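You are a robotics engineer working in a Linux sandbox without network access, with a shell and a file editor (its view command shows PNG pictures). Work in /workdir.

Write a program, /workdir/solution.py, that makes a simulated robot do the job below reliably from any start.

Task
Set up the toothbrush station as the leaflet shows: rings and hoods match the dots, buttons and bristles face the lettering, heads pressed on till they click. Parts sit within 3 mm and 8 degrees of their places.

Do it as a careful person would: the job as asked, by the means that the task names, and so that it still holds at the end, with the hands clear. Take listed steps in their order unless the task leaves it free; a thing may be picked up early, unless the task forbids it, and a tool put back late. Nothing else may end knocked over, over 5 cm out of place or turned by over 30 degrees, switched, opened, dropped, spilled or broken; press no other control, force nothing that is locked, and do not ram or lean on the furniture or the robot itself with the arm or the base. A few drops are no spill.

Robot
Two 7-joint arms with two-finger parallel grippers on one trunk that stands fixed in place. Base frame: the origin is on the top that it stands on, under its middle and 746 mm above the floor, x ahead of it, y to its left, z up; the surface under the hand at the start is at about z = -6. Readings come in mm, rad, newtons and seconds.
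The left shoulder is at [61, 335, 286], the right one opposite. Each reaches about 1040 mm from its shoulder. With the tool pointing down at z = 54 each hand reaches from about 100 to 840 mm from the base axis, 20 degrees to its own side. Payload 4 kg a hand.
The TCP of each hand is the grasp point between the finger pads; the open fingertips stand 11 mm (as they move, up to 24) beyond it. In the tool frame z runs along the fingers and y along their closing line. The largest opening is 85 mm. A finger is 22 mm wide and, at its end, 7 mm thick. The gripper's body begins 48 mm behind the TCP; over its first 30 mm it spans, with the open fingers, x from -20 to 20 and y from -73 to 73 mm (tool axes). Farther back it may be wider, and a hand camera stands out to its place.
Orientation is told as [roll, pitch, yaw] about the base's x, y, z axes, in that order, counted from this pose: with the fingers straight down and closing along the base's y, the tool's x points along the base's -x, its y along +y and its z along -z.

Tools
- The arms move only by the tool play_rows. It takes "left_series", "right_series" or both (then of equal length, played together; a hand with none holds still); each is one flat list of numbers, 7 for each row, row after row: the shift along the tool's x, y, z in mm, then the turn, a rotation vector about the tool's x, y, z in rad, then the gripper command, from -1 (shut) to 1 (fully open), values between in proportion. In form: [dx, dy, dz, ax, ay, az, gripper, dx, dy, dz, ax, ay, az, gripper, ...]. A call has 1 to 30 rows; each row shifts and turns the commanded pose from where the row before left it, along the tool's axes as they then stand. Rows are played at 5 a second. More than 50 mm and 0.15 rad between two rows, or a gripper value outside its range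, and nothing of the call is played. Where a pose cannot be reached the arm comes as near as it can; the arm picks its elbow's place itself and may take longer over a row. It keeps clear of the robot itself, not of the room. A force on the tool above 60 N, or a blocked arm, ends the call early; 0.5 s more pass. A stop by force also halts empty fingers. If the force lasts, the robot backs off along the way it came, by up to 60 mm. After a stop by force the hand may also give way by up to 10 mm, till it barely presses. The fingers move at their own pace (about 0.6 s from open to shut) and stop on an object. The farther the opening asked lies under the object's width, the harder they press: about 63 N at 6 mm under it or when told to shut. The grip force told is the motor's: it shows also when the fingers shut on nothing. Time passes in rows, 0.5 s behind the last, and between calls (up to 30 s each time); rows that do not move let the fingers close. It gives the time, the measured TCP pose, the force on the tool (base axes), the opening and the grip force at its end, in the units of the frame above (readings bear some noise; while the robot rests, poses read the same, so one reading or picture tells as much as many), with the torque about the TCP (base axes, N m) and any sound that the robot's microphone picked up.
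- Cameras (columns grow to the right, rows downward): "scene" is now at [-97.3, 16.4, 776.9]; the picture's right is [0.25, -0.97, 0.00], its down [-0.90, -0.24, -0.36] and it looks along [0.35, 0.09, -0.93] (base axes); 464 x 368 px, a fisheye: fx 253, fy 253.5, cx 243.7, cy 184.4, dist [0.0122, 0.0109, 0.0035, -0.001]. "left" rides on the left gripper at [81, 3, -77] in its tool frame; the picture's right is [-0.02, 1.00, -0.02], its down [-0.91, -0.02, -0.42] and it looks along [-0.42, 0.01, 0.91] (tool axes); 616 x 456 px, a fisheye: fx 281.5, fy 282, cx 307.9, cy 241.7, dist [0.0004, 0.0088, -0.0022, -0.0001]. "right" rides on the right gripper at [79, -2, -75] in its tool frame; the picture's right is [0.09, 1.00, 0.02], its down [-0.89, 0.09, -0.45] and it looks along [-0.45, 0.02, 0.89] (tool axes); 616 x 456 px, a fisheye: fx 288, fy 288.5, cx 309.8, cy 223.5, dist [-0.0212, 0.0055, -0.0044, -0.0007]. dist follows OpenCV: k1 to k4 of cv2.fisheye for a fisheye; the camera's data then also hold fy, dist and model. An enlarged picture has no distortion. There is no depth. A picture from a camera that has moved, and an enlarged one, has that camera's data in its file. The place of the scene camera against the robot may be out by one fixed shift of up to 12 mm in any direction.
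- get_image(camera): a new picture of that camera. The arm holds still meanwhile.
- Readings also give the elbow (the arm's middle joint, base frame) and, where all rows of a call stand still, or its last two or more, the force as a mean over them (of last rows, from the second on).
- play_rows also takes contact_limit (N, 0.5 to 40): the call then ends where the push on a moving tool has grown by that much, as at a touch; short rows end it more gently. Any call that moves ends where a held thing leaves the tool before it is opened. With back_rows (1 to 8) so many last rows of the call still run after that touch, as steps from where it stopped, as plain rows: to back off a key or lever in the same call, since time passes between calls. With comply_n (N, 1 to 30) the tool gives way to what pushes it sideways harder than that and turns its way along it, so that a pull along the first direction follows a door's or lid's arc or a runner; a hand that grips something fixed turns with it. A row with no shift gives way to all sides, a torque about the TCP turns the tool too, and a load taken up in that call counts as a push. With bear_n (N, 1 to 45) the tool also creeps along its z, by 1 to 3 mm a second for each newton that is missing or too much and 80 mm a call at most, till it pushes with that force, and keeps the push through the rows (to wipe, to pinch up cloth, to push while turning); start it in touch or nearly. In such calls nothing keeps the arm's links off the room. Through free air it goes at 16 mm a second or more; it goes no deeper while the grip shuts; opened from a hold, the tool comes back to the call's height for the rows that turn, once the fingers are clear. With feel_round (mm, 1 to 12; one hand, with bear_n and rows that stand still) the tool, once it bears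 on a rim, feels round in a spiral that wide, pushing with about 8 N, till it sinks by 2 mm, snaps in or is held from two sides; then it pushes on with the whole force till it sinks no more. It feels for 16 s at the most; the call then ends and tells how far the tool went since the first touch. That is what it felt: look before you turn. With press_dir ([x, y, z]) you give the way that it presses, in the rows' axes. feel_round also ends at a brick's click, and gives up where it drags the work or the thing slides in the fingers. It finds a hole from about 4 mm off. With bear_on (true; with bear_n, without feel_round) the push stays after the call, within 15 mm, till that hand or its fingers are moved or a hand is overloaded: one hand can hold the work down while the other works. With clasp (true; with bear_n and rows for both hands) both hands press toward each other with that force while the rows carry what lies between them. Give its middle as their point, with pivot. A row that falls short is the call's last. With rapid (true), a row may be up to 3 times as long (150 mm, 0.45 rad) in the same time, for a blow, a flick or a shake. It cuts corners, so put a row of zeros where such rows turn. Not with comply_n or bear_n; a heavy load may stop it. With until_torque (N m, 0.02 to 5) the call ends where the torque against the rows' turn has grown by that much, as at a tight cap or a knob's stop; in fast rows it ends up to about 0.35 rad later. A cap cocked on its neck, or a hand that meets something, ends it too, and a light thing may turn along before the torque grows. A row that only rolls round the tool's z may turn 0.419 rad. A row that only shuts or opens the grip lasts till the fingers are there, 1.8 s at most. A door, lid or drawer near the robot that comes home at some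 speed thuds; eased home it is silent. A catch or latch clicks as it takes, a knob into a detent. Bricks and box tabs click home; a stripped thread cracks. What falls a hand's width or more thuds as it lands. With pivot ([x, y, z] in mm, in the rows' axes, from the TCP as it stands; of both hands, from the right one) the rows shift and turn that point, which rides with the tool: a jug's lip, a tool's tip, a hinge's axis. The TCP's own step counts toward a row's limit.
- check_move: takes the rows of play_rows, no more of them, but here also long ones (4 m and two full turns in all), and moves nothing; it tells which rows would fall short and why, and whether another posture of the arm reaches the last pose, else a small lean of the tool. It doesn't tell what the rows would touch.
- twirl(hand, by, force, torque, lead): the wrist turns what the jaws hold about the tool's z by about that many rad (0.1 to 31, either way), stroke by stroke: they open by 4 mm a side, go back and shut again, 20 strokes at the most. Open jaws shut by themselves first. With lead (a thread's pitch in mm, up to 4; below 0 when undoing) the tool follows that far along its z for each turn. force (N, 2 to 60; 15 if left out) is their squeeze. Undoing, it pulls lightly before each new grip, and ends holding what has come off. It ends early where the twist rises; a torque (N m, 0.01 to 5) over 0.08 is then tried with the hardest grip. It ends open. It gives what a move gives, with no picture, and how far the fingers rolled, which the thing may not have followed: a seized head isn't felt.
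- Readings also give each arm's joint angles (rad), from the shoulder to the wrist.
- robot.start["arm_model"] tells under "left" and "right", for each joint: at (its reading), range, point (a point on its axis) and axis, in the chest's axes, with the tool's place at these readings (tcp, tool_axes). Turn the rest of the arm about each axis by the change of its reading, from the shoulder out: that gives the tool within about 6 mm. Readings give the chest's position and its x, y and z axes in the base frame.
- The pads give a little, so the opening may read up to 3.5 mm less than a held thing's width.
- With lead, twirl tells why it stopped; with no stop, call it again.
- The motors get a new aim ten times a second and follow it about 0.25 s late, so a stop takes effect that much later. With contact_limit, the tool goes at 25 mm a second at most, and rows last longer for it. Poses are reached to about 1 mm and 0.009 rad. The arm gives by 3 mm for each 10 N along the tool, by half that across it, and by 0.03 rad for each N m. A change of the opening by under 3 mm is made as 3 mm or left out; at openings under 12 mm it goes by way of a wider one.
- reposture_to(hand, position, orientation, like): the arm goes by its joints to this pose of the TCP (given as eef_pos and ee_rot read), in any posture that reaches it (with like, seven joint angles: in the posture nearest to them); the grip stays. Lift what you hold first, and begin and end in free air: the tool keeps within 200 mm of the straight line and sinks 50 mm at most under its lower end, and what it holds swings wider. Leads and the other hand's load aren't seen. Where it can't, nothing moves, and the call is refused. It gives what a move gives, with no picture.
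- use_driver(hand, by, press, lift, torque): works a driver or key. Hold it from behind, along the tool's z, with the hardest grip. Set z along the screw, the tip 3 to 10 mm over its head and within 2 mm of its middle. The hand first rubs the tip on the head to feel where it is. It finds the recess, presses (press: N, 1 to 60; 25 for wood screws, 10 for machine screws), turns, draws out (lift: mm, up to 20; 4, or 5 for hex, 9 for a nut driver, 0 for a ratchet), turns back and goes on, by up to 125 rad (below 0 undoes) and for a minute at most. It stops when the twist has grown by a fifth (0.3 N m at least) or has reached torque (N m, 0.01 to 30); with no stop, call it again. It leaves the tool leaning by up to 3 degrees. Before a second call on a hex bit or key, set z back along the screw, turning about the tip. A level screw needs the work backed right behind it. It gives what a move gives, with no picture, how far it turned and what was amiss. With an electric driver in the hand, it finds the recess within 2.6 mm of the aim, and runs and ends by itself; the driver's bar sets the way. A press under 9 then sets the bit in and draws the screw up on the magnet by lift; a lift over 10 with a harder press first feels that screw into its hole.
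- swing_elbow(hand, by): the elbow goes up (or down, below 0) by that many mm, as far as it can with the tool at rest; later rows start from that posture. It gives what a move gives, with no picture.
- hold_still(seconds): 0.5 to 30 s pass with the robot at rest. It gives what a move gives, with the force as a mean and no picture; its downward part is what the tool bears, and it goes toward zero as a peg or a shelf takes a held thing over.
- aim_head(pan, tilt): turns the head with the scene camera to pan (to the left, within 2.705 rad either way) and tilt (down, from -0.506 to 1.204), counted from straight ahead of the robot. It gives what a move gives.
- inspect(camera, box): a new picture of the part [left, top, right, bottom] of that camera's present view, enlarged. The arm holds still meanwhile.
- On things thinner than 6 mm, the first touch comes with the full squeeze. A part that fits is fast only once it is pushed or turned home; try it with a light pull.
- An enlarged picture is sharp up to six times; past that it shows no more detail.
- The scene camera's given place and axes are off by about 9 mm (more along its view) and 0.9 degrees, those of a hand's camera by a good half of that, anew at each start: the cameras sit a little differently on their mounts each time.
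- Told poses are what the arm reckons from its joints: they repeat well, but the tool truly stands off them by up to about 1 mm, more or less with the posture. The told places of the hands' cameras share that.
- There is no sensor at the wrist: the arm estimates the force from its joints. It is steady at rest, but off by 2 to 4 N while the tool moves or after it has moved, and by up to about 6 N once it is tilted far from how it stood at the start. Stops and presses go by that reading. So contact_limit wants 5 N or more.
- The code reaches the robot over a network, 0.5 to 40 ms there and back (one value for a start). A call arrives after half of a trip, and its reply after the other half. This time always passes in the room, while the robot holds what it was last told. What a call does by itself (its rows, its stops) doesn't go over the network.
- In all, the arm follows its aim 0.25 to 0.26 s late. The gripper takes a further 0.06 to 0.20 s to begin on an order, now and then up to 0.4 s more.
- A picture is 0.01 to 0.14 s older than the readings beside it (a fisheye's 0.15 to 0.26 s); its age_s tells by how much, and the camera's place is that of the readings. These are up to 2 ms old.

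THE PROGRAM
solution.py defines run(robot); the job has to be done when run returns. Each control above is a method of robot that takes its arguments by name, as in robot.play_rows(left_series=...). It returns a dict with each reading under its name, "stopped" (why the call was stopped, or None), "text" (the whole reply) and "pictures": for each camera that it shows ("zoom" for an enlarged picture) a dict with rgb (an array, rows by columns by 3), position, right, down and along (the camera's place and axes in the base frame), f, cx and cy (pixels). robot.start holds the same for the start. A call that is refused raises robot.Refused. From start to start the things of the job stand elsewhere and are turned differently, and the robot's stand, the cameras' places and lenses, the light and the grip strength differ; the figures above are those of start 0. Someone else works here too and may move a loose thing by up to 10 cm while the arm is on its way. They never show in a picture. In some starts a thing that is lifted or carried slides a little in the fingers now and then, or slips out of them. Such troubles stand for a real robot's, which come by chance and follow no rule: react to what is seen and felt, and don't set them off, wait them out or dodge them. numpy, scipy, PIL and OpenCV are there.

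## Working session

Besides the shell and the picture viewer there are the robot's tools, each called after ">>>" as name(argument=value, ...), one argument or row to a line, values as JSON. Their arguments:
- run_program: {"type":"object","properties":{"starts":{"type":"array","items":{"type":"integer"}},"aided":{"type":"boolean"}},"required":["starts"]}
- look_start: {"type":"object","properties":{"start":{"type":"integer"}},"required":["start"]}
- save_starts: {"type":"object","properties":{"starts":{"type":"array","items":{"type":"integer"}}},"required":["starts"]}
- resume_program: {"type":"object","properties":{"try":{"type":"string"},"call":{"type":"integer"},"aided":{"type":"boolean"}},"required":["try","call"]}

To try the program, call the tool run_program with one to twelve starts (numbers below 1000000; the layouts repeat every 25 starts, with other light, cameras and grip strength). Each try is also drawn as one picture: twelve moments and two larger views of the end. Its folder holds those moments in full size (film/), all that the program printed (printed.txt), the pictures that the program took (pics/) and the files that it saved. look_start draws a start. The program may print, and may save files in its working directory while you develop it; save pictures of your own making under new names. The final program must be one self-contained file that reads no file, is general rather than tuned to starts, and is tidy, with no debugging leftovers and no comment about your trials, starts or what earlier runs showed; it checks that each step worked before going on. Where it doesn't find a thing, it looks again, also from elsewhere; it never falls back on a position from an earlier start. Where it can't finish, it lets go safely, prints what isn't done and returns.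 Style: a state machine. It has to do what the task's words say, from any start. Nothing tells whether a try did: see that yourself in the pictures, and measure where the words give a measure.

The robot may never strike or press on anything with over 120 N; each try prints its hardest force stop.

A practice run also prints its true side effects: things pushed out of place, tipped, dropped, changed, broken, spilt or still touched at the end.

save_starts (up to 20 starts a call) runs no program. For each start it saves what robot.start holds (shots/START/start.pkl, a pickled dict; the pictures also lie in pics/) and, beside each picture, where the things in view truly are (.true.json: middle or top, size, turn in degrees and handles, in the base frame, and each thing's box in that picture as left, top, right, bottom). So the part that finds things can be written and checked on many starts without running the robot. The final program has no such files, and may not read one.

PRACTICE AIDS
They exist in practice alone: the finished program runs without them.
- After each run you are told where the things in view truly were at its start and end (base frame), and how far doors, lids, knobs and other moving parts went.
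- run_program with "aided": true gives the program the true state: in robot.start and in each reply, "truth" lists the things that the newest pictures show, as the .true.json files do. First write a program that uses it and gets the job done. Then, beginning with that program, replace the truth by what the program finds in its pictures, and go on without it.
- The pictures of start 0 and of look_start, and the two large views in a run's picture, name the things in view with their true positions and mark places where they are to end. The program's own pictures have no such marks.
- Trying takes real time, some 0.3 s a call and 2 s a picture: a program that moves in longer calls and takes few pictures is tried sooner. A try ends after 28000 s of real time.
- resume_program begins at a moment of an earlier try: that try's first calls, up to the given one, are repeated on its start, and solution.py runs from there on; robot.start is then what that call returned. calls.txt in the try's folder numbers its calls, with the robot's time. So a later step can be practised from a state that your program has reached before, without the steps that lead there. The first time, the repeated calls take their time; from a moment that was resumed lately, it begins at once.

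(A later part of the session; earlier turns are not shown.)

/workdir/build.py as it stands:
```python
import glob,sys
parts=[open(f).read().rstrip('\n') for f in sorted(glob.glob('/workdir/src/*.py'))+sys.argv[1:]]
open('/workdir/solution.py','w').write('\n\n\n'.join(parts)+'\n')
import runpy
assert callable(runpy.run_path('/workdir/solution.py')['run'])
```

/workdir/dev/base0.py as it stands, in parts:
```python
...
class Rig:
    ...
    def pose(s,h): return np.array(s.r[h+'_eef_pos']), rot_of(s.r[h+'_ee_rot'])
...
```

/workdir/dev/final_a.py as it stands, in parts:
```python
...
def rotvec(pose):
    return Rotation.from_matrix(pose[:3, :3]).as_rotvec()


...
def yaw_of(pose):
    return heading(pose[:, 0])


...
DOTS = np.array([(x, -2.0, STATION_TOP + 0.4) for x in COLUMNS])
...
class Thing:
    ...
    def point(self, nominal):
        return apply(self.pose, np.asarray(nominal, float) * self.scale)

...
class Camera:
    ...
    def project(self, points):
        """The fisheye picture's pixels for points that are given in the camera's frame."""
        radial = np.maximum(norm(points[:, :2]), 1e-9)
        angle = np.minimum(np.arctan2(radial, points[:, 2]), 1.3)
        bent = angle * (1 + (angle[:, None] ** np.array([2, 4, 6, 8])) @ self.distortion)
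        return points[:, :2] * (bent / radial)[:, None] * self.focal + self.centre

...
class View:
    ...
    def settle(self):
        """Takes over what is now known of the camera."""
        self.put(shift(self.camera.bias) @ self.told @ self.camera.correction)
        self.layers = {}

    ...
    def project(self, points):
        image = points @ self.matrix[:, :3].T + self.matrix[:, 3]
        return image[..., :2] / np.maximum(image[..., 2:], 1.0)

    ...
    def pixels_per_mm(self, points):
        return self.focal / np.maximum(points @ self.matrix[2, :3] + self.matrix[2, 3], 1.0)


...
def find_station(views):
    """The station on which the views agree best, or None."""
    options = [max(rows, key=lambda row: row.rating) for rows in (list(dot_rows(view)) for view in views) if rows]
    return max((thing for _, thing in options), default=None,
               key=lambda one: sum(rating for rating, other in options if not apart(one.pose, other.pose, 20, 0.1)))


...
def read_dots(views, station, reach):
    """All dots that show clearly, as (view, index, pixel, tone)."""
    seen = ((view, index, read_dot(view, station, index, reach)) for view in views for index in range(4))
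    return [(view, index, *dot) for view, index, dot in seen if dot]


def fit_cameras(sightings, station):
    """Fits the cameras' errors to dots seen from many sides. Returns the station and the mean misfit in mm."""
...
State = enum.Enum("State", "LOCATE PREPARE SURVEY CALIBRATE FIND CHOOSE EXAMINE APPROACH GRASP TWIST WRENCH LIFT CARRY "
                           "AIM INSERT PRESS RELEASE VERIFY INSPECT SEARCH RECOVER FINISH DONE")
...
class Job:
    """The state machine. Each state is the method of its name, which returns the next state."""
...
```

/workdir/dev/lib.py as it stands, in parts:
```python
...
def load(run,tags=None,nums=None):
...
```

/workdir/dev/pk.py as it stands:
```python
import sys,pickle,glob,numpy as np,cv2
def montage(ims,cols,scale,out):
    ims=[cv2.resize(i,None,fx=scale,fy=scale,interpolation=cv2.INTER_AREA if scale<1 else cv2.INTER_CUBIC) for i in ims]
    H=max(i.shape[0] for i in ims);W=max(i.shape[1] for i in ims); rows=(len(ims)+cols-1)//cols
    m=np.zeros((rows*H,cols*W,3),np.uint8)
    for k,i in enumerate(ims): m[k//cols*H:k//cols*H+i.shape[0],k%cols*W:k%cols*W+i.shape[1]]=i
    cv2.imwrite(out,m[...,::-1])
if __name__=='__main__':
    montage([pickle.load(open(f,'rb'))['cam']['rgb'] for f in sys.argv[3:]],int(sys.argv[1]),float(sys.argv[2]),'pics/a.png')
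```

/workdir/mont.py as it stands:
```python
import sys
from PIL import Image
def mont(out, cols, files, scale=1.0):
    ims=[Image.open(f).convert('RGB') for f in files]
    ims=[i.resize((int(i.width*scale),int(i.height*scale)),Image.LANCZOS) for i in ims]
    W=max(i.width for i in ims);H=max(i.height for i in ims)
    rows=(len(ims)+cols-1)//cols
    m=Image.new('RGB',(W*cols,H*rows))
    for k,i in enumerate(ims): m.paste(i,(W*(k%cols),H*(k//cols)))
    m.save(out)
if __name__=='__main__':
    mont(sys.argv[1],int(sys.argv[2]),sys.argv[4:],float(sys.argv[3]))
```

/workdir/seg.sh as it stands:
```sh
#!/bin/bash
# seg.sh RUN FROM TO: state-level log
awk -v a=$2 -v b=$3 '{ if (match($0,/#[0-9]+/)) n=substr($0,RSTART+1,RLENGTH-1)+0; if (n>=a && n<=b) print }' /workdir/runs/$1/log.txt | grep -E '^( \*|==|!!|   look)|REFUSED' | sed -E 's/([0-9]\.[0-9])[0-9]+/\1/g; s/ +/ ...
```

```bash
cd /workdir; P=runs/068_start215/pics; python mont.py /tmp/m.png 3 0.62 $P/613_zoom.png $P/617_zoom.png $P/653_zoom.png $P/679_zoom.png $P/683_zoom.png $P/688_zoom.png
```

```text
(no output)
```

View /tmp/m.png

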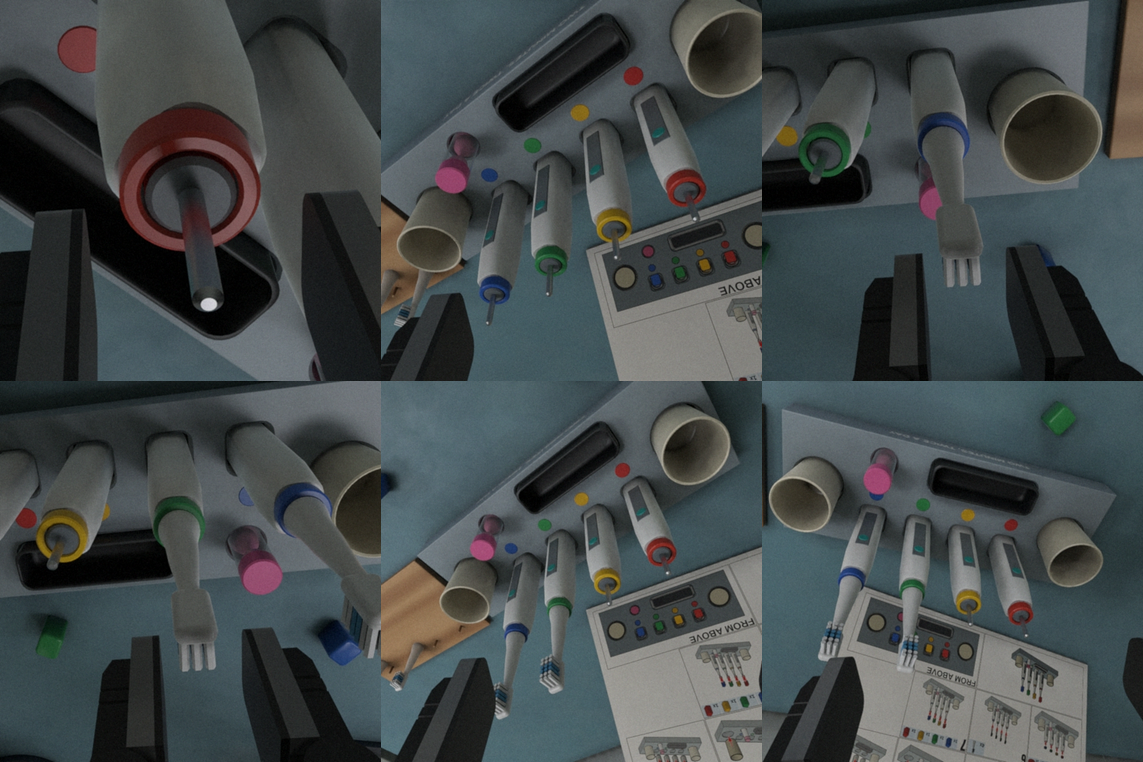

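```bash
cd /workdir; cat > /tmp/stop.py <<'E'
_choose0=Job.choose
def _choose_stop(self):
    return State.DONE if _N[0]>760 else _choose0(self)
Job.choose=_choose_stop
E
python build.py /tmp/stop.py dev/hook.py; rm -f log.txt; cat dev/lib.py | head -60
```

```text
import glob,pickle,sys,time
sys.path.insert(0,'/workdir/dev')
for _f in sorted(glob.glob('/workdir/src/*.py')): exec(compile(open(_f).read(),_f,'exec'))
from pk import montage
np.set_printoptions(precision=2,suppress=True,linewidth=200)
def raw(run):
    return [pickle.load(open(f,'rb')) for f in sorted(glob.glob(f'/workdir/runs/{run}/v*.pkl'))]
def survey(i):
    V=raw(f'007_start{i}')[:36]; cams={}
    for v in V:
        if 'dist' in v['cam']: cams.setdefault(v['hand'],Camera(v['hand'],v['cam']))
    views=[]
    for v in V:
        if 'dist' not in v['cam']:
            w=View(cams[v['hand']],v['cam']); w.tag=v['tag']; w.read=v['read']; views.append(w)
    truth={}
    for v in V:
        for t in v['truth']: truth[(t['name'],tuple(np.round(np.array(t['centre'])/6)))]=t
    T=[]
    for t in truth.values():
        if not any(u['name']==t['name'] and norm(np.array(u['centre'])-t['centre'])<4 for u in T): T.append(t)
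    return cams,views,T
_C={}
def load(run,tags=None,nums=None):
    out=[]
    for f in sorted(glob.glob(f'/workdir/runs/{run}/v*.pkl')):
        n=int(f[-8:-4])
        if nums is not None and n not in nums: continue
        d=pickle.load(open(f,'rb'))
        if tags is not None and not any(t in d['tag'] for t in tags): continue
        d['cam']['rgb']=cv2.imdecode(d['cam']['rgb'],1)
        c=Camera.__new__(Camera); c.name=d['hand']; c.correction=d['correction']; c.white=d['white']; c.bias=d.get('bias',np.zeros(3))
        v=View(c,d['cam'],[s.moved(d['pose']) for s in (PALM,*finger_solids(round(d['opening'])))]); v.raw=d['cam']['rgb']; v.tag=d['tag']; v.number=n; v.truth=d['truth']; v.tool=d['pose']; v.opening=d['opening']; out.append(v)
    return out
def label(im,t):
    im=np.ascontiguousarray(im); cv2.putText(im,t,(5,24),0,0.8,(255,255,0),2); return im
def gain(im): return np.clip(im*(200/np.percentile(im,99)),0,255).astype(np.uint8)
def draw(v,things,blockers=(),crop=None,size=300,text=''):
    im=gain(v.raw); k=1; o=np.zeros(2)
    if crop is not None:
        u=v.project(crop); c=(u.min(0)+u.max(0))/2; h=np.ptp(u,axis=0).max()*0.6+6; k=size/(2*h); o=c-h
    else: k=size/im.shape[0]
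    im=cv2.warpAffine(v.raw,np.array([[k,0,-o[0]*k],[0,k,-o[1]*k]]),(size,size),flags=cv2.INTER_LINEAR); im=gain(im)
    for t in things:
        e=contour(t,v,blockers)
        for u,p in zip((v.project(e.points)-o)*k,e.painted): cv2.circle(im,tuple((u*8).round().astype(int).tolist()),6,(255,0,255) if p else(0,255,255),-1,cv2.LINE_AA,3)
    cv2.putText(im,text,(3,14),0,0.45,(255,255,0),1); return im
def tpose(t): return standing([t['centre'][0],t['centre'][1],t['foot_top_z'][0]],np.radians(t['yaw']))@shift((0,1.75*('head' in t['name']),0))
def tthing(t,s):
    w=t['name'].split(); return Thing(w[-1],s,tpose(t),w[0] if w[-1] in('ring','hood') else None)
def tri(obs):
    A=np.zeros((3,3)); b=np.zeros(3)
    for v,u in obs:
        d=unit(v.pose[:3,:3]@np.r_[(np.array(u)-v.centre)/v.focal,1]); M=np.eye(3)-np.outer(d,d); A+=M; b+=M@v.eye
    return np.linalg.solve(A,b)
def onz(v,u,z):
    d=v.pose[:3,:3]@np.r_[(np.array(u)-v.centre)/v.focal,1]; return v.eye+d*(z-v.eye[2])/d[2]
class _U(pickle.Unpickler):
    def persistent_load(s,n): return globals()[n]
Scene.vacated=[]
```

>>> run_program(
  starts=[215],
  aided=true,
)

```text
start 215: the program ran to its end; ended at 1215 s after 764 calls; force stops 0; side effects: none; picture: runs/069_start215/film.png
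truly, at the start (base frame, mm): toothbrush handle middle [178.0, 348.0, 81.0], turned 81.0 degrees; red ring middle [468.0, -133.0, -3.0], turned -47.0 degrees; red hood middle [602.0, -413.0, 8.0], turned 123.0 degrees; toothbrush handle middle [194.0, 294.0, 82.0], turned -176.0 degrees; yellow ring middle [531.0, -247.0, -3.0], turned -107.0 degrees; yellow hood middle [274.0, -395.0, 8.0], turned -91.0 degrees; toothbrush handle middle [210.0, 239.0, 82.0], turned -42.0 degrees; green ring middle [293.0, -547.0, -3.0], turned 152.0 degrees; green hood middle [214.0, -25.0, 8.0], turned -106.0 degrees; toothbrush handle middle [226.0, 185.0, 81.0], turned 15.0 degrees; blue ring middle [511.0, -203.0, -3.0], turned -132.0 degrees; blue hood middle [234.0, -261.0, 8.0], turned -122.0 degrees; rinsing beaker middle [445.0, 362.0, 33.0], turned -139.0 degrees; rinsing beaker middle [360.0, 334.0, 33.0], turned -156.0 degrees; floss tray middle [544.0, -403.0, 10.0], turned 110.0 degrees; sand timer middle [323.0, 272.0, 29.0], turned -128.0 degrees
truly, at the end (base frame, mm): toothbrush handle middle [356.0, -4.0, 87.0], turned -79.0 degrees; red ring middle [357.0, -4.0, 140.0], turned 38.0 degrees; red hood middle [602.0, -413.0, 8.0], turned 123.0 degrees; toothbrush handle middle [366.0, -53.0, 87.0], turned -78.0 degrees; yellow ring middle [365.0, -53.0, 140.0], turned -50.0 degrees; yellow hood middle [274.0, -395.0, 8.0], turned -91.0 degrees; toothbrush handle middle [376.0, -102.0, 87.0], turned -78.0 degrees; green ring middle [376.0, -102.0, 140.0], turned -84.0 degrees; green hood middle [214.0, -25.0, 8.0], turned -106.0 degrees; toothbrush handle middle [387.0, -153.0, 87.0], turned -78.0 degrees; blue ring middle [387.0, -152.0, 140.0], turned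 -167.0 degrees; blue hood middle [234.0, -261.0, 8.0], turned -122.0 degrees; rinsing beaker middle [373.0, -218.0, 45.0], turned 157.0 degrees; rinsing beaker middle [316.0, 50.0, 45.0], turned 141.0 degrees; floss tray middle [302.0, -62.0, 22.0], turned -78.0 degrees; sand timer middle [323.0, -163.0, 42.0], turned 169.0 degrees
```

```bash
cd /workdir; ./seg.sh 069_start215 440 770 190
```

```text
#441  * track handle True [-0.1 -0.1 0.0] 0.0° [0.8 0.9] TRUTH-err [ 0.9 -0.1 -2.3] 1.5° tilt 0
#446 #447 #449 #450 #454 #455  * aim handle foot [-0.4 -0.7 0.4] rot [ 0.1 -0.1 -0.8] [0.7 0.7 ] TRUTH-err [ 0.9 -0.3 -3. ] 2.0° tilt 1 goal [ 0.3 0.4 -0.1]
 * insert handle [-0.2 -0.7 0.1] RELEASE clicks 0
#460  * track handle True [-0.2 -0.7 -0.0] 0.0° [0.8 0.9] TRUTH-err [ 0.9 -0.3 -2.6] 1.9° tilt 0
== #460 handle left cost 15.8 tilt 0.8 0.8 w 26.5 40 grasp [ -0. 9.2 115.8] (193.5 293.1 -3.4 | -160.9° lean 0.0°) cpu 0.8
#462  * track handle True [1.1 1.1 0.0] 0.0° [0.8 0.9] TRUTH-err [ 0.6 0.3 -2.5] -0.9° tilt 0
#464  * track handle True [-0.1 0.2 -0.0] 0.0° [0.8 0.9] TRUTH-err [ 0.4 0.5 -2.5] -0.9° tilt 0
#469 #470 #472 #473 #477 #478  * aim handle foot [ 1.2 -1.2 0.3] rot [-0.2 0.0 -1.5] [0.8 0.7] TRUTH-err [ 1.2 0.8 -3.5] 0.2° tilt 1 goal [-1.0 0.2 0.0]
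 * insert handle [ 0.4 0.4 -0.9] RELEASE clicks 0
#483  * track handle True [-0.2 0.1 -0.0] 0.0° [0.8 0.9] TRUTH-err [ 0. 0.2 -2.4] 0.9° tilt 0
== #483 handle left cost 15.6 tilt 0.8 0.8 w 29.5 44 grasp [ -9.0 -0. 115.6] (178.8 349.1 -3.7 | 107.6° lean 0.0°) cpu 0.5
#485  * track handle True [0.6 0.5 0.0] 0.0° [0.9 0.9] TRUTH-err [ 0.5 0.6 -2.7] -0.4° tilt 0
#487  * track handle True [-0.2 0.0 -0.0] 0.0° [0.8 0.9] TRUTH-err [ 0.3 0.7 -2.7] -0.4° tilt 0
#492 #493 #495 #496 #501 #502  * aim handle foot [0.0 1.2 0.5] rot [-0.8 0.1 0.2] [0.7 0.7] TRUTH-err [ 1.5 -0.1 -2.5] 0.3° tilt 1 goal [ 1.1 -0.2 -0.1]
 * insert handle [ 0.2 0.0 19.1] AIM clicks 0
!! insert -> AIM #504 handle []
#506 #507  * aim handle foot [ 0.4 -0.1 -0.4] rot [-0.4 0.6 -0.2] [0.7 0.7 ] TRUTH-err [ 0.8 -0.1 -3.2] 0.3° tilt 0 goal [ 0.2 0.5 -0.2]
 * insert handle [ 0.7 -0.0 -0.1] RELEASE clicks 0
#512  * track handle True [0.3 0.0 0.0] -0.0° [0.7 0.9] TRUTH-err [ 1.4 1.2 -2.6] 0.9° tilt 0
#516 #519  * inspect handle OK [ 2.3 -0.2 0. ] -0.2° lean 0.0° [0.8 0.8] TRUTH-err [ 2.6 0.1 -2.4] -0.3° tilt 0
 * inspect handle OK [ 0.9 -0.5 -0. ] -1.8° lean 0.0° [0.8 0.9] TRUTH-err [ 1.7 -0.5 -2.4] 0.1° tilt 0
 * inspect handle OK [-0.0 0.4 0. ] -0.9° lean 0.0° [0.8 0.9] TRUTH-err [ 1.2 0.3 -2.4] 0.0° tilt 0
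 * inspect handle OK [1.6 0.2 0. ] -1.0° lean 0.0° [0.8 0.9] TRUTH-err [ 2.4 0.9 -2.4] -0.1° tilt 0
== #519 blue ring right cost 10.3 tilt 0.0 0.0 w 21.8 36 grasp [ 0. 0. 26.0] (511.8 -203.3 -9.7 | 4.0° lean 0.0°) cpu 1.4
#524  * track blue ring True [ 0.5 -1.0 0.0] 0.0° [0.9 0.8] TRUTH-err [ 1.3 -1.4 -2.2] 0.0° tilt 0
#526  * track blue ring True [ 0.2 -0.5 0.2] 0.0° [0.8 0.7] TRUTH-err [ 1.6 -1.9 -2. ] 0.0° tilt 0
#534 #535  * aim blue ring foot [-0.3 1.3 -0.3] rot [-0.6 -1.4 0. ] [0.8 0.2 ] TRUTH-err [-0.4 -4. -1.7] 0.0° tilt 0 goal [-2.5 -2.6 0.1]
 * insert blue ring [ 0.8 -0.0 0.3] RELEASE clicks 0
#540  * track blue ring True [-0.0 -0.2 0.0] -0.0° [0.9 0.2] TRUTH-err [-0. -2.8 -2.4] 0.0° tilt 0
!! verify -> INSPECT #540 blue ring []
#544 #548  * inspect blue ring OK [-0. -0.3 0. ] 0.0° lean 0.0° [0.7 0.8] TRUTH-err [ 1.4 -0.2 -2.6] 0.0° tilt 0
== #548 green ring right cost 11.2 tilt 0.0 0.0 w 21.8 36 grasp [ 0. 0. 26.0] (294.8 -552.2 -10.1 | -3.7° lean 0.0°) cpu 0.9
#552  * track green ring True [-2.9 6.3 -0.0] 0.0° [0.8 0.9 ] TRUTH-err [-1.2 1.1 -2.6] -0.0° tilt 0
#554  * track green ring True [-0.9 0.5 0.2] 0.0° [0.7 0.9] TRUTH-err [-2.1 1.6 -2.4] -0.0° tilt 0
#562 #563  * aim green ring foot [-0.7 1.3 -0.3] rot [-0.4 -1.2 -0. ] [0.8 0.2] TRUTH-err [-0.1 -2.6 -2. ] -0.0° tilt 0 goal [-1.1 -2.0 0.1]
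 * insert green ring [ 0.0 0.2 -0.0] RELEASE clicks 0
#568  * track green ring True [ 0.0 -0.1 0.0] 0.0° [0.9 0.5] TRUTH-err [ 0.5 -2.6 -2.4] -0.0° tilt 0
== #568 yellow ring right cost 10.6 tilt 0.0 0.0 w 21.8 36 grasp [ 0. 0. 26.0] (531.6 -247.3 -9.9 | -8.9° lean 0.0°) cpu 1.4
#572  * track yellow ring True [-2.7 -0.4 0.0] 0.0° [0.8 0.7] TRUTH-err [-2.1 -0.8 -2.4] -0.0° tilt 0
#574  * track yellow ring True [-0.9 -0.0 0.2] -0.0° [0.7 0.7] TRUTH-err [-3. -0.8 -2.1] -0.0° tilt 0
#582 #583  * aim yellow ring foot [-0.5 1.3 -0.3] rot [-0.6 -1.3 0. ] [0.9 0.3] TRUTH-err [-1. -2.9 -1.9] 0.0° tilt 0 goal [-1.7 -2.6 0.1]
 * insert yellow ring [0.9 0.1 0.0] RELEASE clicks 0
#588  * track yellow ring True [0.3 0.3 0.0] -0.0° [0.9 0.3] TRUTH-err [-0.2 -2. -2.4] -0.0° tilt 0
== #588 red ring right cost 10.4 tilt 0.0 0.0 w 21.8 36 grasp [ 0. 0. 26.0] (470.1 -132.7 -9.7 | 0.0° lean 0.0°) cpu 1.5
#590  * track red ring True [-4.0 -0.1 -0.0] 0.0° [0.7 0.9] TRUTH-err [-2. 0.2 -2.2] 0.0° tilt 0
#592  * track red ring True [-1.3 0.4 0.1] 0.0° [0.7 0.9] TRUTH-err [-3.3 0.6 -2.1] 0.0° tilt 0
#600 #601  * aim red ring foot [-0.7 1.1 -0.3] rot [-0.4 -0.7 -0. ] [0.8 0.4] TRUTH-err [-0.5 -3. -1.5] 0.0° tilt 0 goal [-2.1 -2.7 0.1]
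 * insert red ring [ 0.7 -0.2 0.5] RELEASE clicks 0
#606  * track red ring True [ 0.1 -0.4 0.0] -0.0° [0.8 0.6] TRUTH-err [-0.6 -2.3 -2.3] 0.0° tilt 0
!! verify -> INSPECT #606 red ring []
#610 #614  * inspect green ring OK [0.3 0.0 0. ] -0.0° lean 0.0° [0.7 0.9 ] TRUTH-err [ 1.3 -0.3 -2.6] -0.0° tilt 0
 * inspect yellow ring OK [ 0.2 -0.1 0. ] 0.0° lean 0.0° [0.7 0.8] TRUTH-err [ 1. 0.2 -2.6] -0.0° tilt 0
 * inspect red ring OK [-0.1 -0.6 0. ] -0.0° lean 0.0° [0.7 0.9] TRUTH-err [ 0.5 -0.1 -2.6] 0.0° tilt 0
== #614 head right cost 7.9 tilt 0.0 0.0 w 11.7 26 grasp [-0. 0. 77.4] (456.2 -309.4 -0.6 | -59.7° lean 0.0°) cpu 0.4
#618  * track head True [-4.3 -0.6 0.0] 3.5° [0.8 0.7] 
#620  * track head True [0.7 0.4 0.2] 0.2° [0.7 0.7] 
#628 #629  * aim head foot [ 0.7 0.8 -0.6] rot [-0.2 0.8 -0.4] [0.7 0.6] goal [-0.2 -0.7 -0.0]
 * insert head [ 0.5 0.3 14.3] PRESS clicks 0
 * press head [-0.0 -0.6 0.7] RELEASE clicks 1
#645  * track head True [-3.8 -1.2 0.1] 1.1° [0.8 0.9] 
!! verify -> INSPECT #645 head []
#649 #653  * inspect head BAD !! [-2.5 0.7 2.6] 1.1° lean 0.4° [0.8 0.8] 
#659 #662 #665 #668 #671 #675 #679  * examine [('(378.7 -104.0 5.5 | -81.1° lean 0.8°)', ' TRUTH-err [ 0.8 -0.4 0.4] -1.1° tilt 0')] rack (203.1 266.8 -9.6 | -73.4° lean 0.0°)
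== #679 handle right cost 12.4 tilt 0.2 0.2 w 29.5 44 grasp [ -3.1 -0. 119.1] (378.7 -104.0 5.5 | -81.1° lean 0.8°) cpu 0.9
#684  * track handle True [ 1.3 -1.5 0.0] 0.0° [0.7 0.7] TRUTH-err [ 2.1 -2. 0.4] -1.1° tilt 0
#686  * track handle True [-0.6 -0.1 -0.0] 0.0° [0.7 0.7] TRUTH-err [ 1.8 -2.1 0.4] -1.1° tilt 0
 * insert handle [ 0.7 -0.5 2.9] RELEASE clicks 0
#694  * track handle True [-0.4 0.0 -0.0] 0.0° [0.7 0.7] TRUTH-err [ 1.4 -0.8 -2.4] -1.1° tilt 0
== #694 handle right cost 10.7 tilt 0.0 0.0 w 29.5 44 grasp [ -0. -0. 119.5] (367.6 -52.8 6.0 | -79.3° lean 0.8°) cpu 1.2
#696  * track handle True [ 1.3 -1.1 0. ] 0.0° [0.7 0.7] TRUTH-err [ 1.8 -0.9 0.9] -0.3° tilt 0
#698  * track handle True [-1.0 -0.3 -0.0] 0.0° [0.8 0.8] TRUTH-err [ 1.4 -1.1 0.9] -0.3° tilt 0
 * insert handle [ 1.3 -0.7 3.5] RELEASE clicks 0
#706  * track handle True [-0.1 -0.5 0.0] -0.0° [0.8 0.8] TRUTH-err [ 1.2 -0.7 -2.4] -0.1° tilt 0
#710 #714  * inspect handle BAD !! [-0.7 0.9 2.7] 0.9° lean 0.9° [0.8 0.8] TRUTH-err [1. 0. 0.3] -0.1° tilt 0
 * inspect handle OK [-0.4 0.3 0. ] 0.0° lean 0.0° [0.8 0.9] TRUTH-err [ 0.8 0.2 -2.4] -0.1° tilt 0
#718 #721 #724 #727 #731 #734 #738 #742  * examine [('(378.1 -102.5 5.3 | -76.8° lean 0.9°)', ' TRUTH-err [1. 0. 0.2] 0.2° tilt 0')] rack (203.1 266.8 -9.6 | -73.4° lean 0.0°)
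== #742 handle right cost 12.4 tilt 0.2 0.2 w 29.5 44 grasp [ -3.1 -0. 119.1] (378.1 -102.5 5.3 | -76.8° lean 0.9°) cpu 1.0
#746  * track handle True [ 1.6 -1.6 0.0] 0.0° [0.7 0.7] TRUTH-err [ 2.6 -1.6 0.3] 0.2° tilt 0
#748  * track handle True [-0.5 -0.2 0.0] 0.0° [0.8 0.7] TRUTH-err [ 2.5 -1.8 0.3] 0.2° tilt 0
 * insert handle [ 0.7 -0.4 2.6] RELEASE clicks 0
#756  * track handle True [ 0.1 -0.2 -0. ] -0.0° [0.7 0.7] TRUTH-err [ 1.8 -1.2 -2.4] -0.1° tilt 0
#760 #764  * inspect handle BAD !! [-0.7 0.8 2.7 ] -0.5° lean 0.9° [0.8 0.9 ] TRUTH-err [ 1. -0.1 0.3] -0.6° tilt 0
```

```bash
cd /workdir; sed -n 60,90p dev/lib.py; sed -n 62,100p src/c_view.py; grep -n "def aligned" -A14 src/*.py; grep -n "def best_fit" -A14 src/*.py; head -150 runs/069_start215/log.txt | grep -v err | cut -c1-160 | grep -v look | tail -5; grep -n "^ =\|^>> CAL\|^>> FIND" runs/069_start215/log.txt | cut -c1-170
```

```text
Scene.vacated=[]
def job(run,n): return _U(open(glob.glob(f'/workdir/runs/{run}/job{n:04d}_*.pkl')[0],'rb')).load()
_job0=job
def job(run,n):
    j=_job0(run,n); fix_old(j); return j
def fix_old(j):
    if j.scene and not hasattr(j,'workers'):
        j.workers=j.arms; s=j.scene; s.walls=[]
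        c=s.top.centre if hasattr(s,'top') else None
        y=yaw_of(s.station.pose)
        s.lay_top(s.station.pose@shift(Y*60) if c is None else standing((*c,s.table),y+wrap(heading(s.top.axes[:,0])-y,QUARTER)))
        for a in j.arms: a.walls=s.walls
        return points[:, :2] * (bent / radial)[:, None] * self.focal + self.centre

    def box(self, points):
        """The square of the fisheye picture round such points."""
        pixels = self.project(points)
        half = np.clip(np.ptp(pixels, axis=0).max() / 2, 30, self.size[1] / 2 - 20)
        middle = np.clip((pixels.min(0) + pixels.max(0)) / 2, half, self.size - half)
        return [float(v) for v in (*(middle - half), *(middle + half))]


def told_pose(picture):
    pose = shift(picture["position"])
    axes = np.array([picture["right"], picture["down"], picture["along"]]).T
    pose[:3, :3] = Rotation.from_matrix(axes).as_matrix()
    return pose


class View:
    """An enlarged (pinhole) picture. screens are the solids of the robot that stand in it."""

    def __init__(self, camera, picture, screens=()):
        self.camera = camera
        self.told = told_pose(picture)
        self.focal = picture["f"]
        self.centre = np.array([picture["cx"], picture["cy"]])
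        self.rgb = cv2.GaussianBlur(picture["rgb"], (0, 0), 0.8)
        self.size = np.array(self.rgb.shape[1::-1])
        self.screens = list(screens)
        self.settle()

    def settle(self):
        """Takes over what is now known of the camera."""
        self.put(shift(self.camera.bias) @ self.told @ self.camera.correction)
        self.layers = {}

    def put(self, pose):
        lens = np.array([[self.focal, 0, self.centre[0]], [0, self.focal, self.centre[1]], [0, 0, 1]])
        self.pose, self.eye, self.matrix = pose, pose[:3, 3], lens @ inverse(pose)[:3]

src/f_find.py:158:def aligned(view, thing, spread, blockers=()):
src/f_find.py-159-    """A view moved so that it shows a thing just where that is known to be."""
src/f_find.py-160-    return view.moved(thing.pose @ inverse(fit(thing, [view], spread, blockers).pose))
src/f_find.py-161-
src/f_find.py-162-
src/f_find.py-163-def panel_darkness(handle, view, sight):
src/f_find.py-164-    """Points on a handle's panel and beside it, and how plainly the panel is the darker."""
src/f_find.py-165-    stripes = ((2, -14.7), (10, -12), (-10, -12))[:2 + (sight[1] < -0.5)]
src/f_find.py-166-    points = handle.point([corners([x * np.sign(sight[0])], [y], range(40, 84, 4)) for x, y in stripes])
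src/f_find.py-167-    panel, *beside = view.brightness(points)
src/f_find.py-168-    return points[:2], ramp(np.min(beside, 0) - panel, 0.12, 0.42)
src/f_find.py-169-
src/f_find.py-170-
src/f_find.py-171-def mouth_darkness(hood, view):
src/f_find.py-172-    """Points in a hood's mouth and on its rim, and how plainly it is open there.
src/e_fit.py:163:def best_fit(guesses, views, spread, blockers=(), frame=None):
src/e_fit.py-164-    """Fits each guess. Returns the one that the views bear out best with least change, the first if in doubt."""
src/e_fit.py-165-    found = [fit(guess, views, spread, blockers, frame) for guess in guesses]
src/e_fit.py-166-    scores = np.array([agreement(thing, views, blockers) for thing in found]) @ (1, 0.3)
src/e_fit.py-167-    scores -= [0.02 * norm(thing.middle - guess.middle) for thing, guess in zip(found, guesses)]
src/e_fit.py-168-    scores[0] += 0.04
src/e_fit.py-169-    return found[scores.argmax()]
   #112 134.2 repo 0  r [279.7, -455.5, 364.6] [0.004, -0.328, 1.569] F [-0.5, 2.4, -1.6] Tz -0.06 o 85.1 0.0 q [-0.5, 0.0, 0.3, 1.7, -0.2, 1.7, -0.8]   
   #113 135.0 play 1  l [280.2, 305.0, 330.0] [-0.003, -0.332, -1.574] F [-1.8, -1.0, 0.2] Tz 0.03 o 85.1 0.0 q [-0.3, -0.2, 0.0, 2.0, -0.3, 1.4, -1.2]   
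   #114 143.7 repo 0  l [296.4, -109.8, 330.0] [0.0, 0.105, 0.539] F [-2.0, -1.3, 0.0] Tz 0.08 o 85.1 0.0 q [1.0, 0.5, -0.0, 1.2, -0.1, 1.5, 1.6]   
   #115 145.0 play 4  l [296.8, -109.9, 245.5] [0.0, 0.105, 0.541] F [-1.9, -0.7, 0.7] Tz -0.07 o 85.1 0.0 q [1.0, 0.5, -0.0, 1.4, -0.1, 1.2, 1.6]   
   #117 146.0 play 2  l [296.5, -109.6, 330.8] [0.0, 0.101, 0.543] F [-1.4, -0.9, -0.5] Tz -0.06 o 85.1 0.1 q [1.0, 0.5, -0.0, 1.2, -0.1, 1.5, 1.6]   
3: = located (348.0 -75.6 -5.7 | -77.8° lean 0.0°) 1.0094663056398774 ['left', 'right']
117:>> CALIBRATE #96
160:>> FIND #123
189: = leaflet (508.2 64.7 -9.6 | -89.3° lean 0.0°) 0.928 
190: = board (423.4 -396.9 -9.6 | 100.4° lean 0.0°) [1.09 0.94 1.  ] 
191: = rack (202.7 267.1 -9.6 | -73.7° lean 0.0°) 1.018 
192: = handle (178.2 349.4 -3.5 | 81.1° lean 0.0°)   TRUTH-err [ 0.2  1.4 -2.5] 0.1° tilt 0
193: = handle (226.9 185.4 -3.4 | 14.9° lean 0.0°)   TRUTH-err [ 0.9  0.4 -2.5] -0.1° tilt 0
194: = handle (210.5 239.7 -3.2 | -41.0° lean 0.0°)   TRUTH-err [ 0.5  0.7 -3.3] 1.0° tilt 0
195: = handle (193.8 293.9 -3.4 | -177.1° lean 0.0°)   TRUTH-err [-0.2 -0.1 -3.4] -1.1° tilt 0
196: = tray (547.2 -402.8 -9.3 | 109.7° lean 0.0°)   TRUTH-err [ 3.2  0.2 -1.9] -0.3° tilt 0
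197: = beaker (446.2 362.2 -9.7 | 0.0° lean 0.0°)   TRUTH-err [ 1.2  0.2 -3. ] 0.0° tilt 0
198: = beaker (360.7 334.2 -9.7 | 0.0° lean 0.0°)   TRUTH-err [ 0.7  0.2 -3. ] 0.0° tilt 0
199: = head (456.2 -309.4 -0.6 | -59.7° lean 0.0°)  
200: = head (443.7 -353.1 0.1 | -87.1° lean 0.0°)  
201: = head (464.1 -395.9 0.5 | -86.6° lean 0.0°)  
202: = head (471.0 -476.9 0.4 | -102.3° lean 0.0°)  
203: = timer (324.4 272.3 -9.5 | 0.0° lean 0.0°)   TRUTH-err [ 1.4  0.3 -1.9] -0.0° tilt 0
204: = blue hood (235.0 -262.5 -9.8 | 59.2° lean 0.0°)   TRUTH-err [ 1.  -1.5 -3. ] 1.2° tilt 0
205: = green hood (214.7 -25.6 -9.6 | 73.7° lean 0.0°)   TRUTH-err [ 0.7 -0.6 -2.9] -0.3° tilt 0
206: = red hood (605.5 -414.6 -9.1 | 121.5° lean 0.0°)   TRUTH-err [ 3.5 -1.6 -2.3] -1.5° tilt 0
207: = blue ring (511.8 -203.3 -9.7 | 4.0° lean 0.0°)   TRUTH-err [ 0.8 -0.3 -2.2] 0.0° tilt 0
208: = green ring (294.8 -552.2 -10.1 | -3.7° lean 0.0°)   TRUTH-err [ 1.8 -5.2 -2.6] -0.0° tilt 0
209: = yellow ring (531.6 -247.3 -9.9 | -8.9° lean 0.0°)   TRUTH-err [ 0.6 -0.3 -2.4] -0.0° tilt 0
210: = red ring (470.1 -132.7 -9.7 | 0.0° lean 0.0°)   TRUTH-err [ 2.1  0.3 -2.2] 0.0° tilt 0
211: = yellow hood (274.5 -396.7 -10.1 | 89.0° lean 0.0°)   TRUTH-err [ 0.5 -1.7 -3.3] -0.0° tilt 0
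```

```bash
cd /workdir; cat src/h_arm.py; ls runs | awk -F_ '{print $1}' | uniq -c | tail -30 | tr '\n' ' '; df -h . | tail -1
```

```text
# ---------------------------------------------------------------- an arm

ROW_TIME = 0.2
TRAVEL_Z = 330.0
GIVE = 0.33  # mm for each newton along the tool
TOLD_ZERO = np.diag([-1.0, 1.0, -1.0])


class Halted(Exception):
    """A move ended before its goal."""


class Arm:
    """One arm with its hand camera. aim is the commanded pose of the tool, pose the measured one."""

    def __init__(self, robot, name):
        self.robot = robot
        self.name = name
        model = robot.start["arm_model"][name]
        axes, points = np.array(model["axis"]), np.array(model["point"])
        self.shoulder = np.array(robot.start["chest position"]) + (*points[0, :2], points[1, 2])
        self.side = np.sign(self.shoulder[1])
        links = np.diff([points[1], points[3], points[5], model["tcp"]], axis=0)
        self.links = norm(links)
        self.senses = np.sign([axes[0, 2], 1, 1, 1, axes[4] @ links[1], 1, axes[6] @ links[2]])
        self.asked = FULL_OPENING
        self.clicks = 0
        self.failed = []  # the poses at which grips went wrong
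        self.walls = []
        picture = robot.start["pictures"][name]
        self.camera = Camera(name, picture)
        self.read(robot.start)
        self.aim = self.pose
        self.mount = inverse(self.pose) @ told_pose(picture)

    def read(self, reply):
        self.pose = shift(reply[f"{self.name}_eef_pos"] + self.camera.bias)
        self.pose[:3, :3] = Rotation.from_euler("xyz", reply[f"{self.name}_ee_rot"]).as_matrix() @ TOLD_ZERO
        self.force = np.array(reply.get(f"{self.name}_mean force", reply[f"{self.name}_ft_force"]))
        self.opening = reply[f"{self.name}_opening"]
        self.squeeze = reply[f"{self.name}_gripper_force"]
        self.joints = np.array(reply[f"{self.name}_joint angles"]) * self.senses
        self.text = reply["text"]
        self.clicks += any(sound in self.text.partition("heard:")[2] for sound in ("snap", "click"))

    def wrist(self, pose):
        """Where the wrist is at a pose of the tool, seen from the shoulder."""
        return pose[:3, 3] - pose[:3, 2] * self.links[2] - self.shoulder

    def posture(self, pose, strict=True):
        """The joint angles that reach a pose with the elbow straight up; if strict, None near a limit or a wall."""
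        wrist = self.wrist(pose)
        upper, fore, _ = self.links
        span, pan = np.clip(norm(wrist), upper - fore + 1, upper + fore - 1), heading(wrist)
        lift = np.arccos(unit(wrist)[2]) - np.arccos((upper ** 2 + span ** 2 - fore ** 2) / (2 * upper * span))
        bend = np.arccos((span ** 2 - upper ** 2 - fore ** 2) / (2 * upper * fore))
        rest = inverse(turn(Z * pan) @ turn(Y * (lift + bend))) @ pose @ turn(Z * np.pi)
        twist, nod, roll = heading(rest[:, 2]), lean_of(rest), np.arctan2(rest[2, 1], -rest[2, 0])
        elbow = self.shoulder[:2] + upper * np.sin(lift) * unit(wrist[:2])
        at_mast = self.side * wrist[1] < -275 and abs(pan) > 1.42 or norm(elbow - (-100, 0)) < 90
        widest = min(max(pan, -QUARTER), QUARTER)  # where the elbow stands out most on its way round
        outmost = self.shoulder[:2] + upper * np.sin(lift) * np.array([np.cos(widest), np.sin(widest)])
        within = (norm(wrist[:2]) > 90 and not at_mast and abs(pan) < 2.6 and 0.35 < bend < 2.49 and abs(twist) < 2.2
                  and 0.15 < nod < 1.95 and abs(roll) < 2.95 and all(wall.beside(outmost) > 50 for wall in self.walls))
        return np.array([pan, lift, 0.0, bend, twist, nod, roll]) if within or not strict else None

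    def reached(self, posture):
        """The tool's pose at these joint angles."""
        pan, lift, swivel, bend, twist, nod, roll = posture
        upper, fore, tool = (Z * length for length in self.links)
        return (standing(self.shoulder, pan) @ turn(Y * lift) @ standing(upper, swivel) @ turn(Y * bend)
                @ standing(fore, twist) @ turn(Y * nod) @ standing(tool, roll + np.pi))

    def overhead(self, pose):
        """The pose at travel height above this one, leaning less if the wrist needs that; None out of reach."""
        pose = at_height(pose, TRAVEL_Z)
        for share in (0, 0.15, 0.3):
            option = pose @ turn(np.cross(pose[2, :3], Z) * share)
            if self.posture(option) is not None:
                return option
        return None

    def arc(self, goal, least=0):
        """Poses at travel height, from above the tool to above a goal, that keep every joint in its range."""
        start, goal = (at_height(pose, TRAVEL_Z) if self.overhead(pose) is None else self.overhead(pose)
                       for pose in (self.aim, goal))
        first, last = self.posture(start, strict=False), self.posture(goal, strict=False)
        change = last - first
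        way = abs(change[0]) * max(norm(self.wrist(pose)[:2]) for pose in (start, goal))
        angle = max(abs(change[6] - change[0]), abs(change[4]))
        count = max(least, way / 40, norm((goal - start)[:3, 3]) / 35, angle / 0.12)
        return [at_height(self.reached(posture), TRAVEL_Z) for posture in np.linspace(first, last, int(count) + 2)]

    def rows(self, poses, speed, turn_speed):
        """Rows that lead from the commanded pose through poses in straight lines."""
        rows, last = [], self.aim
        for pose in poses:
            way, twist = pose[:3, 3] - last[:3, 3], rotvec(inverse(last) @ pose)
            count = int(max(norm(way) / speed, norm(twist) / turn_speed) / ROW_TIME + 0.999)
            for index in range(count):
                axes = (last @ turn(twist * index / count))[:3, :3]
                rows.append([*(way @ axes / count), *(twist / count)])
            last = pose
        return rows

    def series(self, rows):
        command = np.clip(2 * self.asked / FULL_OPENING - 1, -1, 1)
        return {f"{self.name}_series": [float(value) for row in rows for value in (*row, command)]}

    def play(self, rows, goal, **options):
        """Plays rows that end at goal. Returns whether the tool got there."""
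        for first in range(0, len(rows), 30):
            reply = self.robot.play_rows(**self.series(rows[first:first + 30]), **options)
            self.read(reply)
            if reply["stopped"] or "out of reach" in self.text:
                self.aim = self.pose
                return False
        arrived = norm((goal - self.pose)[:3, 3]) < 30 + norm(self.force)
        self.aim = goal if arrived else self.pose
        return arrived

    def move(self, *poses, speed=240.0, turn_speed=0.73, settle=0):
        if not self.play(self.rows(poses, speed, turn_speed) + [np.zeros(6)] * settle, poses[-1]):
            raise Halted(self.text)

    def back_off(self):
        """Takes the hand away from the mast or the arm's own column, and brings the elbow up again."""
        away = min(((self.aim[:3, 3] - post) * (1, 1, 0) for post in (self.shoulder, X * -40)), key=norm)
        goal = shift(20 * (unit(away) + Z)) @ self.aim
        self.play(self.rows([goal], 150, 0.3), goal)
        self.raise_elbow()

    def raise_elbow(self):
        with contextlib.suppress(self.robot.Refused):
            self.read(self.robot.swing_elbow(hand=self.name, by=200))

    def feel(self, pose):
        """Goes straight down toward a pose. Returns whether it was stopped on the way, as by a touch."""
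        if self.play(self.rows([pose], 25, 0.3), pose, contact_limit=8):
            return False
        self.aim = at_height(pose, self.pose[2, 3])
        return True

    def bear(self, force):
        """Goes down till the tool presses with about that force."""
        for _ in range(3):
            if self.force[2] < force - 6:
                self.move(shift(Z * -GIVE * (force - self.force[2])) @ self.aim, speed=15)

    def ease(self):
        """Takes the pressure off the tool."""
        self.move(at_height(self.aim, self.pose[2, 3]), speed=30)

    def grip(self, opening):
        self.asked = opening
        self.play([np.zeros(6)], self.aim)

    def swing(self, pose, posture=None, splits=3):
        """Goes to a pose by the joints, which brings the elbow up. A way that is refused is halved."""
        posture = self.posture(pose, strict=False) if posture is None else posture
        angles = Rotation.from_matrix(pose[:3, :3] @ TOLD_ZERO).as_euler("xyz")
        try:
            reply = self.robot.reposture_to(hand=self.name, position=(pose[:3, 3] - self.camera.bias).tolist(),
                                            orientation=angles.tolist(), like=(posture * self.senses).tolist())
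        except self.robot.Refused:
            if not splits:
                raise
            halfway = (self.joints + posture) / 2
            self.swing(at_height(self.reached(halfway), (self.aim + pose)[2, 3] / 2), halfway, splits - 1)
            self.swing(pose, posture, splits - 1)
        else:
            self.read(reply)
            self.aim = self.pose if reply["stopped"] else pose
            if reply["stopped"]:
                raise Halted(self.text)

    def manages(self, poses):
        """Whether rows would get the tool through these poses."""
        rows = self.rows(poses[::-(len(poses) // 30 + 1)][::-1], 1e4, 20)
        return not rows or "fall short" not in self.robot.check_move(**self.series(rows))["text"]

    def follow(self, poses, loaded=False):
        """Goes along a way. Where the upper arm stands upright, rows let the elbow wander: an empty hand swings then."""
        postures = np.array([self.posture(pose, strict=False) for pose in (self.aim, *poses)])
        wanders = (np.abs(self.joints - postures[0]).max() > 0.4
                   or (postures[:, 1].min() < 0.15 and np.ptp(postures[:, 0]) > 0.1))
        if not self.manages(poses) if loaded else wanders:
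            height = max(TRAVEL_Z, *(pose[2, 3] for pose in poses))
            self.move(at_height(poses[0], height))
            with contextlib.suppress(self.robot.Refused):
                self.swing(at_height(poses[-1], height))
            poses = [*(at_height(pose, height) for pose in self.arc(poses[-1])), poses[-1]]
        self.move(*poses, settle=2)

    def viewpoint(self, target, distance, azimuth, tilt):
        """The tool's pose at which the camera looks straight at a target from that far."""
        pose = hand_pose((0, 0, 0), azimuth, tilt)
        lens = pose @ self.mount
        return shift(target - lens[:3, 2] * distance - lens[:3, 3]) @ pose

    def before_lens(self, points):
        return apply(inverse(self.pose @ self.mount @ self.camera.correction), points)

    def faces(self, point):
        """Whether a point lies well within the camera's field."""
        right, down, _ = unit(self.before_lens(point))
        return abs(right) < 0.64 and abs(down) < 0.5

    def solids(self):
        return [solid.moved(self.pose) for solid in (PALM, *finger_solids(round(self.opening)))]

    def look(self, points):
        """A view of the room round these points."""
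        if apart(self.aim, self.pose, 1.7, 0.013):
            self.aim = self.pose
        reply = self.robot.inspect(camera=self.name, box=self.camera.box(self.before_lens(points)))
        return View(self.camera, reply["pictures"]["zoom"], self.solids())
      4 039       1 040       1 041       1 042       1 043       1 044       1 045       6 046       6 047       1 048       3 049       1 051       1 052       2 053       2 054       1 055       1 056       6 057       1 058       6 059       1 060       1 061       1 062       6 063       1 064       1 065       6 066       6 067       6 068       1 069 /dev/vda        252G   33G   49G  41% /
```

```bash
cd /workdir/dev; cat chk.py; cat > t90.py <<'E'
from lib import *
import os
def calib_views(run):
    j=min(glob.glob(f'/workdir/runs/{run}/job*.pkl')); n=int(j.split('job')[-1][:4])
    V=[v for v in load(run,nums=range(n+1)) if v.tag.split()[0] in('SURVEY','CALIBRATE')]
    cams={}
    for v in V:
        c=cams.setdefault(v.camera.name,v.camera); c.correction=np.eye(4); c.bias=np.zeros(3); c.white=np.zeros(3,np.float32); v.camera=c; v.settle()
    return V,cams
if __name__=='__main__':
    V,cams=calib_views('069_start215')
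    st=find_station([v for v in V if 'SURVEY' in v.tag])
    for reach in (20,5):
        S=read_dots(V,st,reach); st,m=fit_cameras(S,st); print(st.pose[:3,3],np.degrees(yaw_of(st.pose)),st.scale,m,len(S))
        for c in cams.values(): print(c.name,c.correction[:3,3],rotvec(c.correction)*1000,c.bias)
    dots=st.point(DOTS)
    for v in V:
        g=[(v.project(dots[i])-p)/v.pixels_per_mm(dots[i]) for w,i,p,_ in S if w is v]
        if g: print(v.number,v.camera.name,v.tag,v.eye.round(),np.round(v.pixels_per_mm(dots[0]),1),np.mean(g,0),np.std(g,0),len(g))
    print({t['name'] for v in V for t in v.truth})
E
python t90.py
```

```text
# close views of the end state: after heads (bristles, buttons) and after hoods
from t19 import *
from PIL import Image
import re
ims=[]
for d in sorted(glob.glob('/workdir/runs/%s_*'%sys.argv[1])):
    run=d.split('/')[-1]; log=open(d+'/log.txt').read(); j=first(run); S=j.scene.station
    n=[int(x) for x in re.findall(r'look #(\d+) INSPECT head',log)][-1]
    v=load(run,nums=[n])[0]
    P=S.point(corners((-110,110),(-50,25),(30,215)))
    ims.append(draw(v,[],crop=P,size=400,text=run))
    print(run,'clicks',len(re.findall(r'press head.*clicks [1-9]',log)),'order',' '.join(k for k,_ in itertools.groupby(m.split()[-1] for m in re.findall(r'== #\d+ ([a-z ]+?)  (?:left|right)',log))))
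ims+=[ims[0]*0]*(-len(ims)%3)
Image.fromarray(np.vstack([np.hstack(ims[i:i+3]) for i in range(0,len(ims),3)])).save('/tmp/a.png')
[344.62 -83.93  -9.57] -78.06106686093608 1.018024863442463 0.46300598189360803 48
left [ 3.76 -0.02  4.9 ] [ 0.88  5.27 -2.19] [ 0.01  0.44 -0.93]
right [-2.25  5.24  2.48] [  9.6  -15.86  -0.65] [-0.01 -0.44  0.93]
[344.6  -83.93  -9.6 ] -78.0868870894694 1.0179677623698187 0.4663807637498956 51
left [3.48 0.03 4.77] [ 1.01  6.04 -2.02] [ 0.03  0.46 -0.99]
right [-2.21  5.4   2.65] [ 10.23 -15.94  -0.21] [-0.03 -0.46  0.99]
33 left SURVEY [472. 368. 432.] 1.6 [0.37 0.12] [0. 0.] 1
44 left SURVEY [452. 105. 432.] 1.7 [-0.19 -0.02] [0.07 0.2 ] 4
55 left SURVEY [153.  62. 432.] 1.4 [0.01 0.04] [0.02 0.14] 4
73 right SURVEY [ 434. -459.  438.] 1.1 [-0.12 -0.24] [0.03 0.08] 4
74 right SURVEY [ 434. -460.  438.] 1.7 [ 0.55 -0.44] [0. 0.] 1
84 right SURVEY [ 414. -162.  437.] 1.8 [0.17 1.69] [0.08 0.16] 4
95 right SURVEY [ 194. -114.  438.] 1.6 [-0.07 -0.42] [0.11 0.1 ] 4
96 right SURVEY [ 194. -114.  438.] 1.2 [ 0.12 -0.43] [0. 0.] 1
100 right CALIBRATE [268. -20. 340.] 2.6 [0.04 0.09] [0.12 0.17] 4
103 right CALIBRATE [369. 133. 335.] 2.9 [-0.29  0.07] [0.02 0.25] 4
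106 right CALIBRATE [ 353. -101.  317.] 2.4 [ 1.01 -0.05] [0.35 0.3 ] 4
110 right CALIBRATE [ 372. -187.  331.] 2.3 [-0.51  0.09] [0.08 0.1 ] 4
116 left CALIBRATE [ 231. -142.  326.] 2.5 [-0.05 -0.17] [0.03 0.05] 4
119 left CALIBRATE [ 375. -104.  311.] 2.5 [-0.08  0.12] [0.06 0.04] 4
123 left CALIBRATE [408.  27. 316.] 2.8 [0.25 0.  ] [0.05 0.05] 4
{'toothbrush handle', 'blue hood', 'green hood', 'red ring', 'rinsing beaker', 'yellow ring', 'green ring', 'red hood', 'floss tray', 'sand timer', 'blue ring', 'yellow hood'}
```

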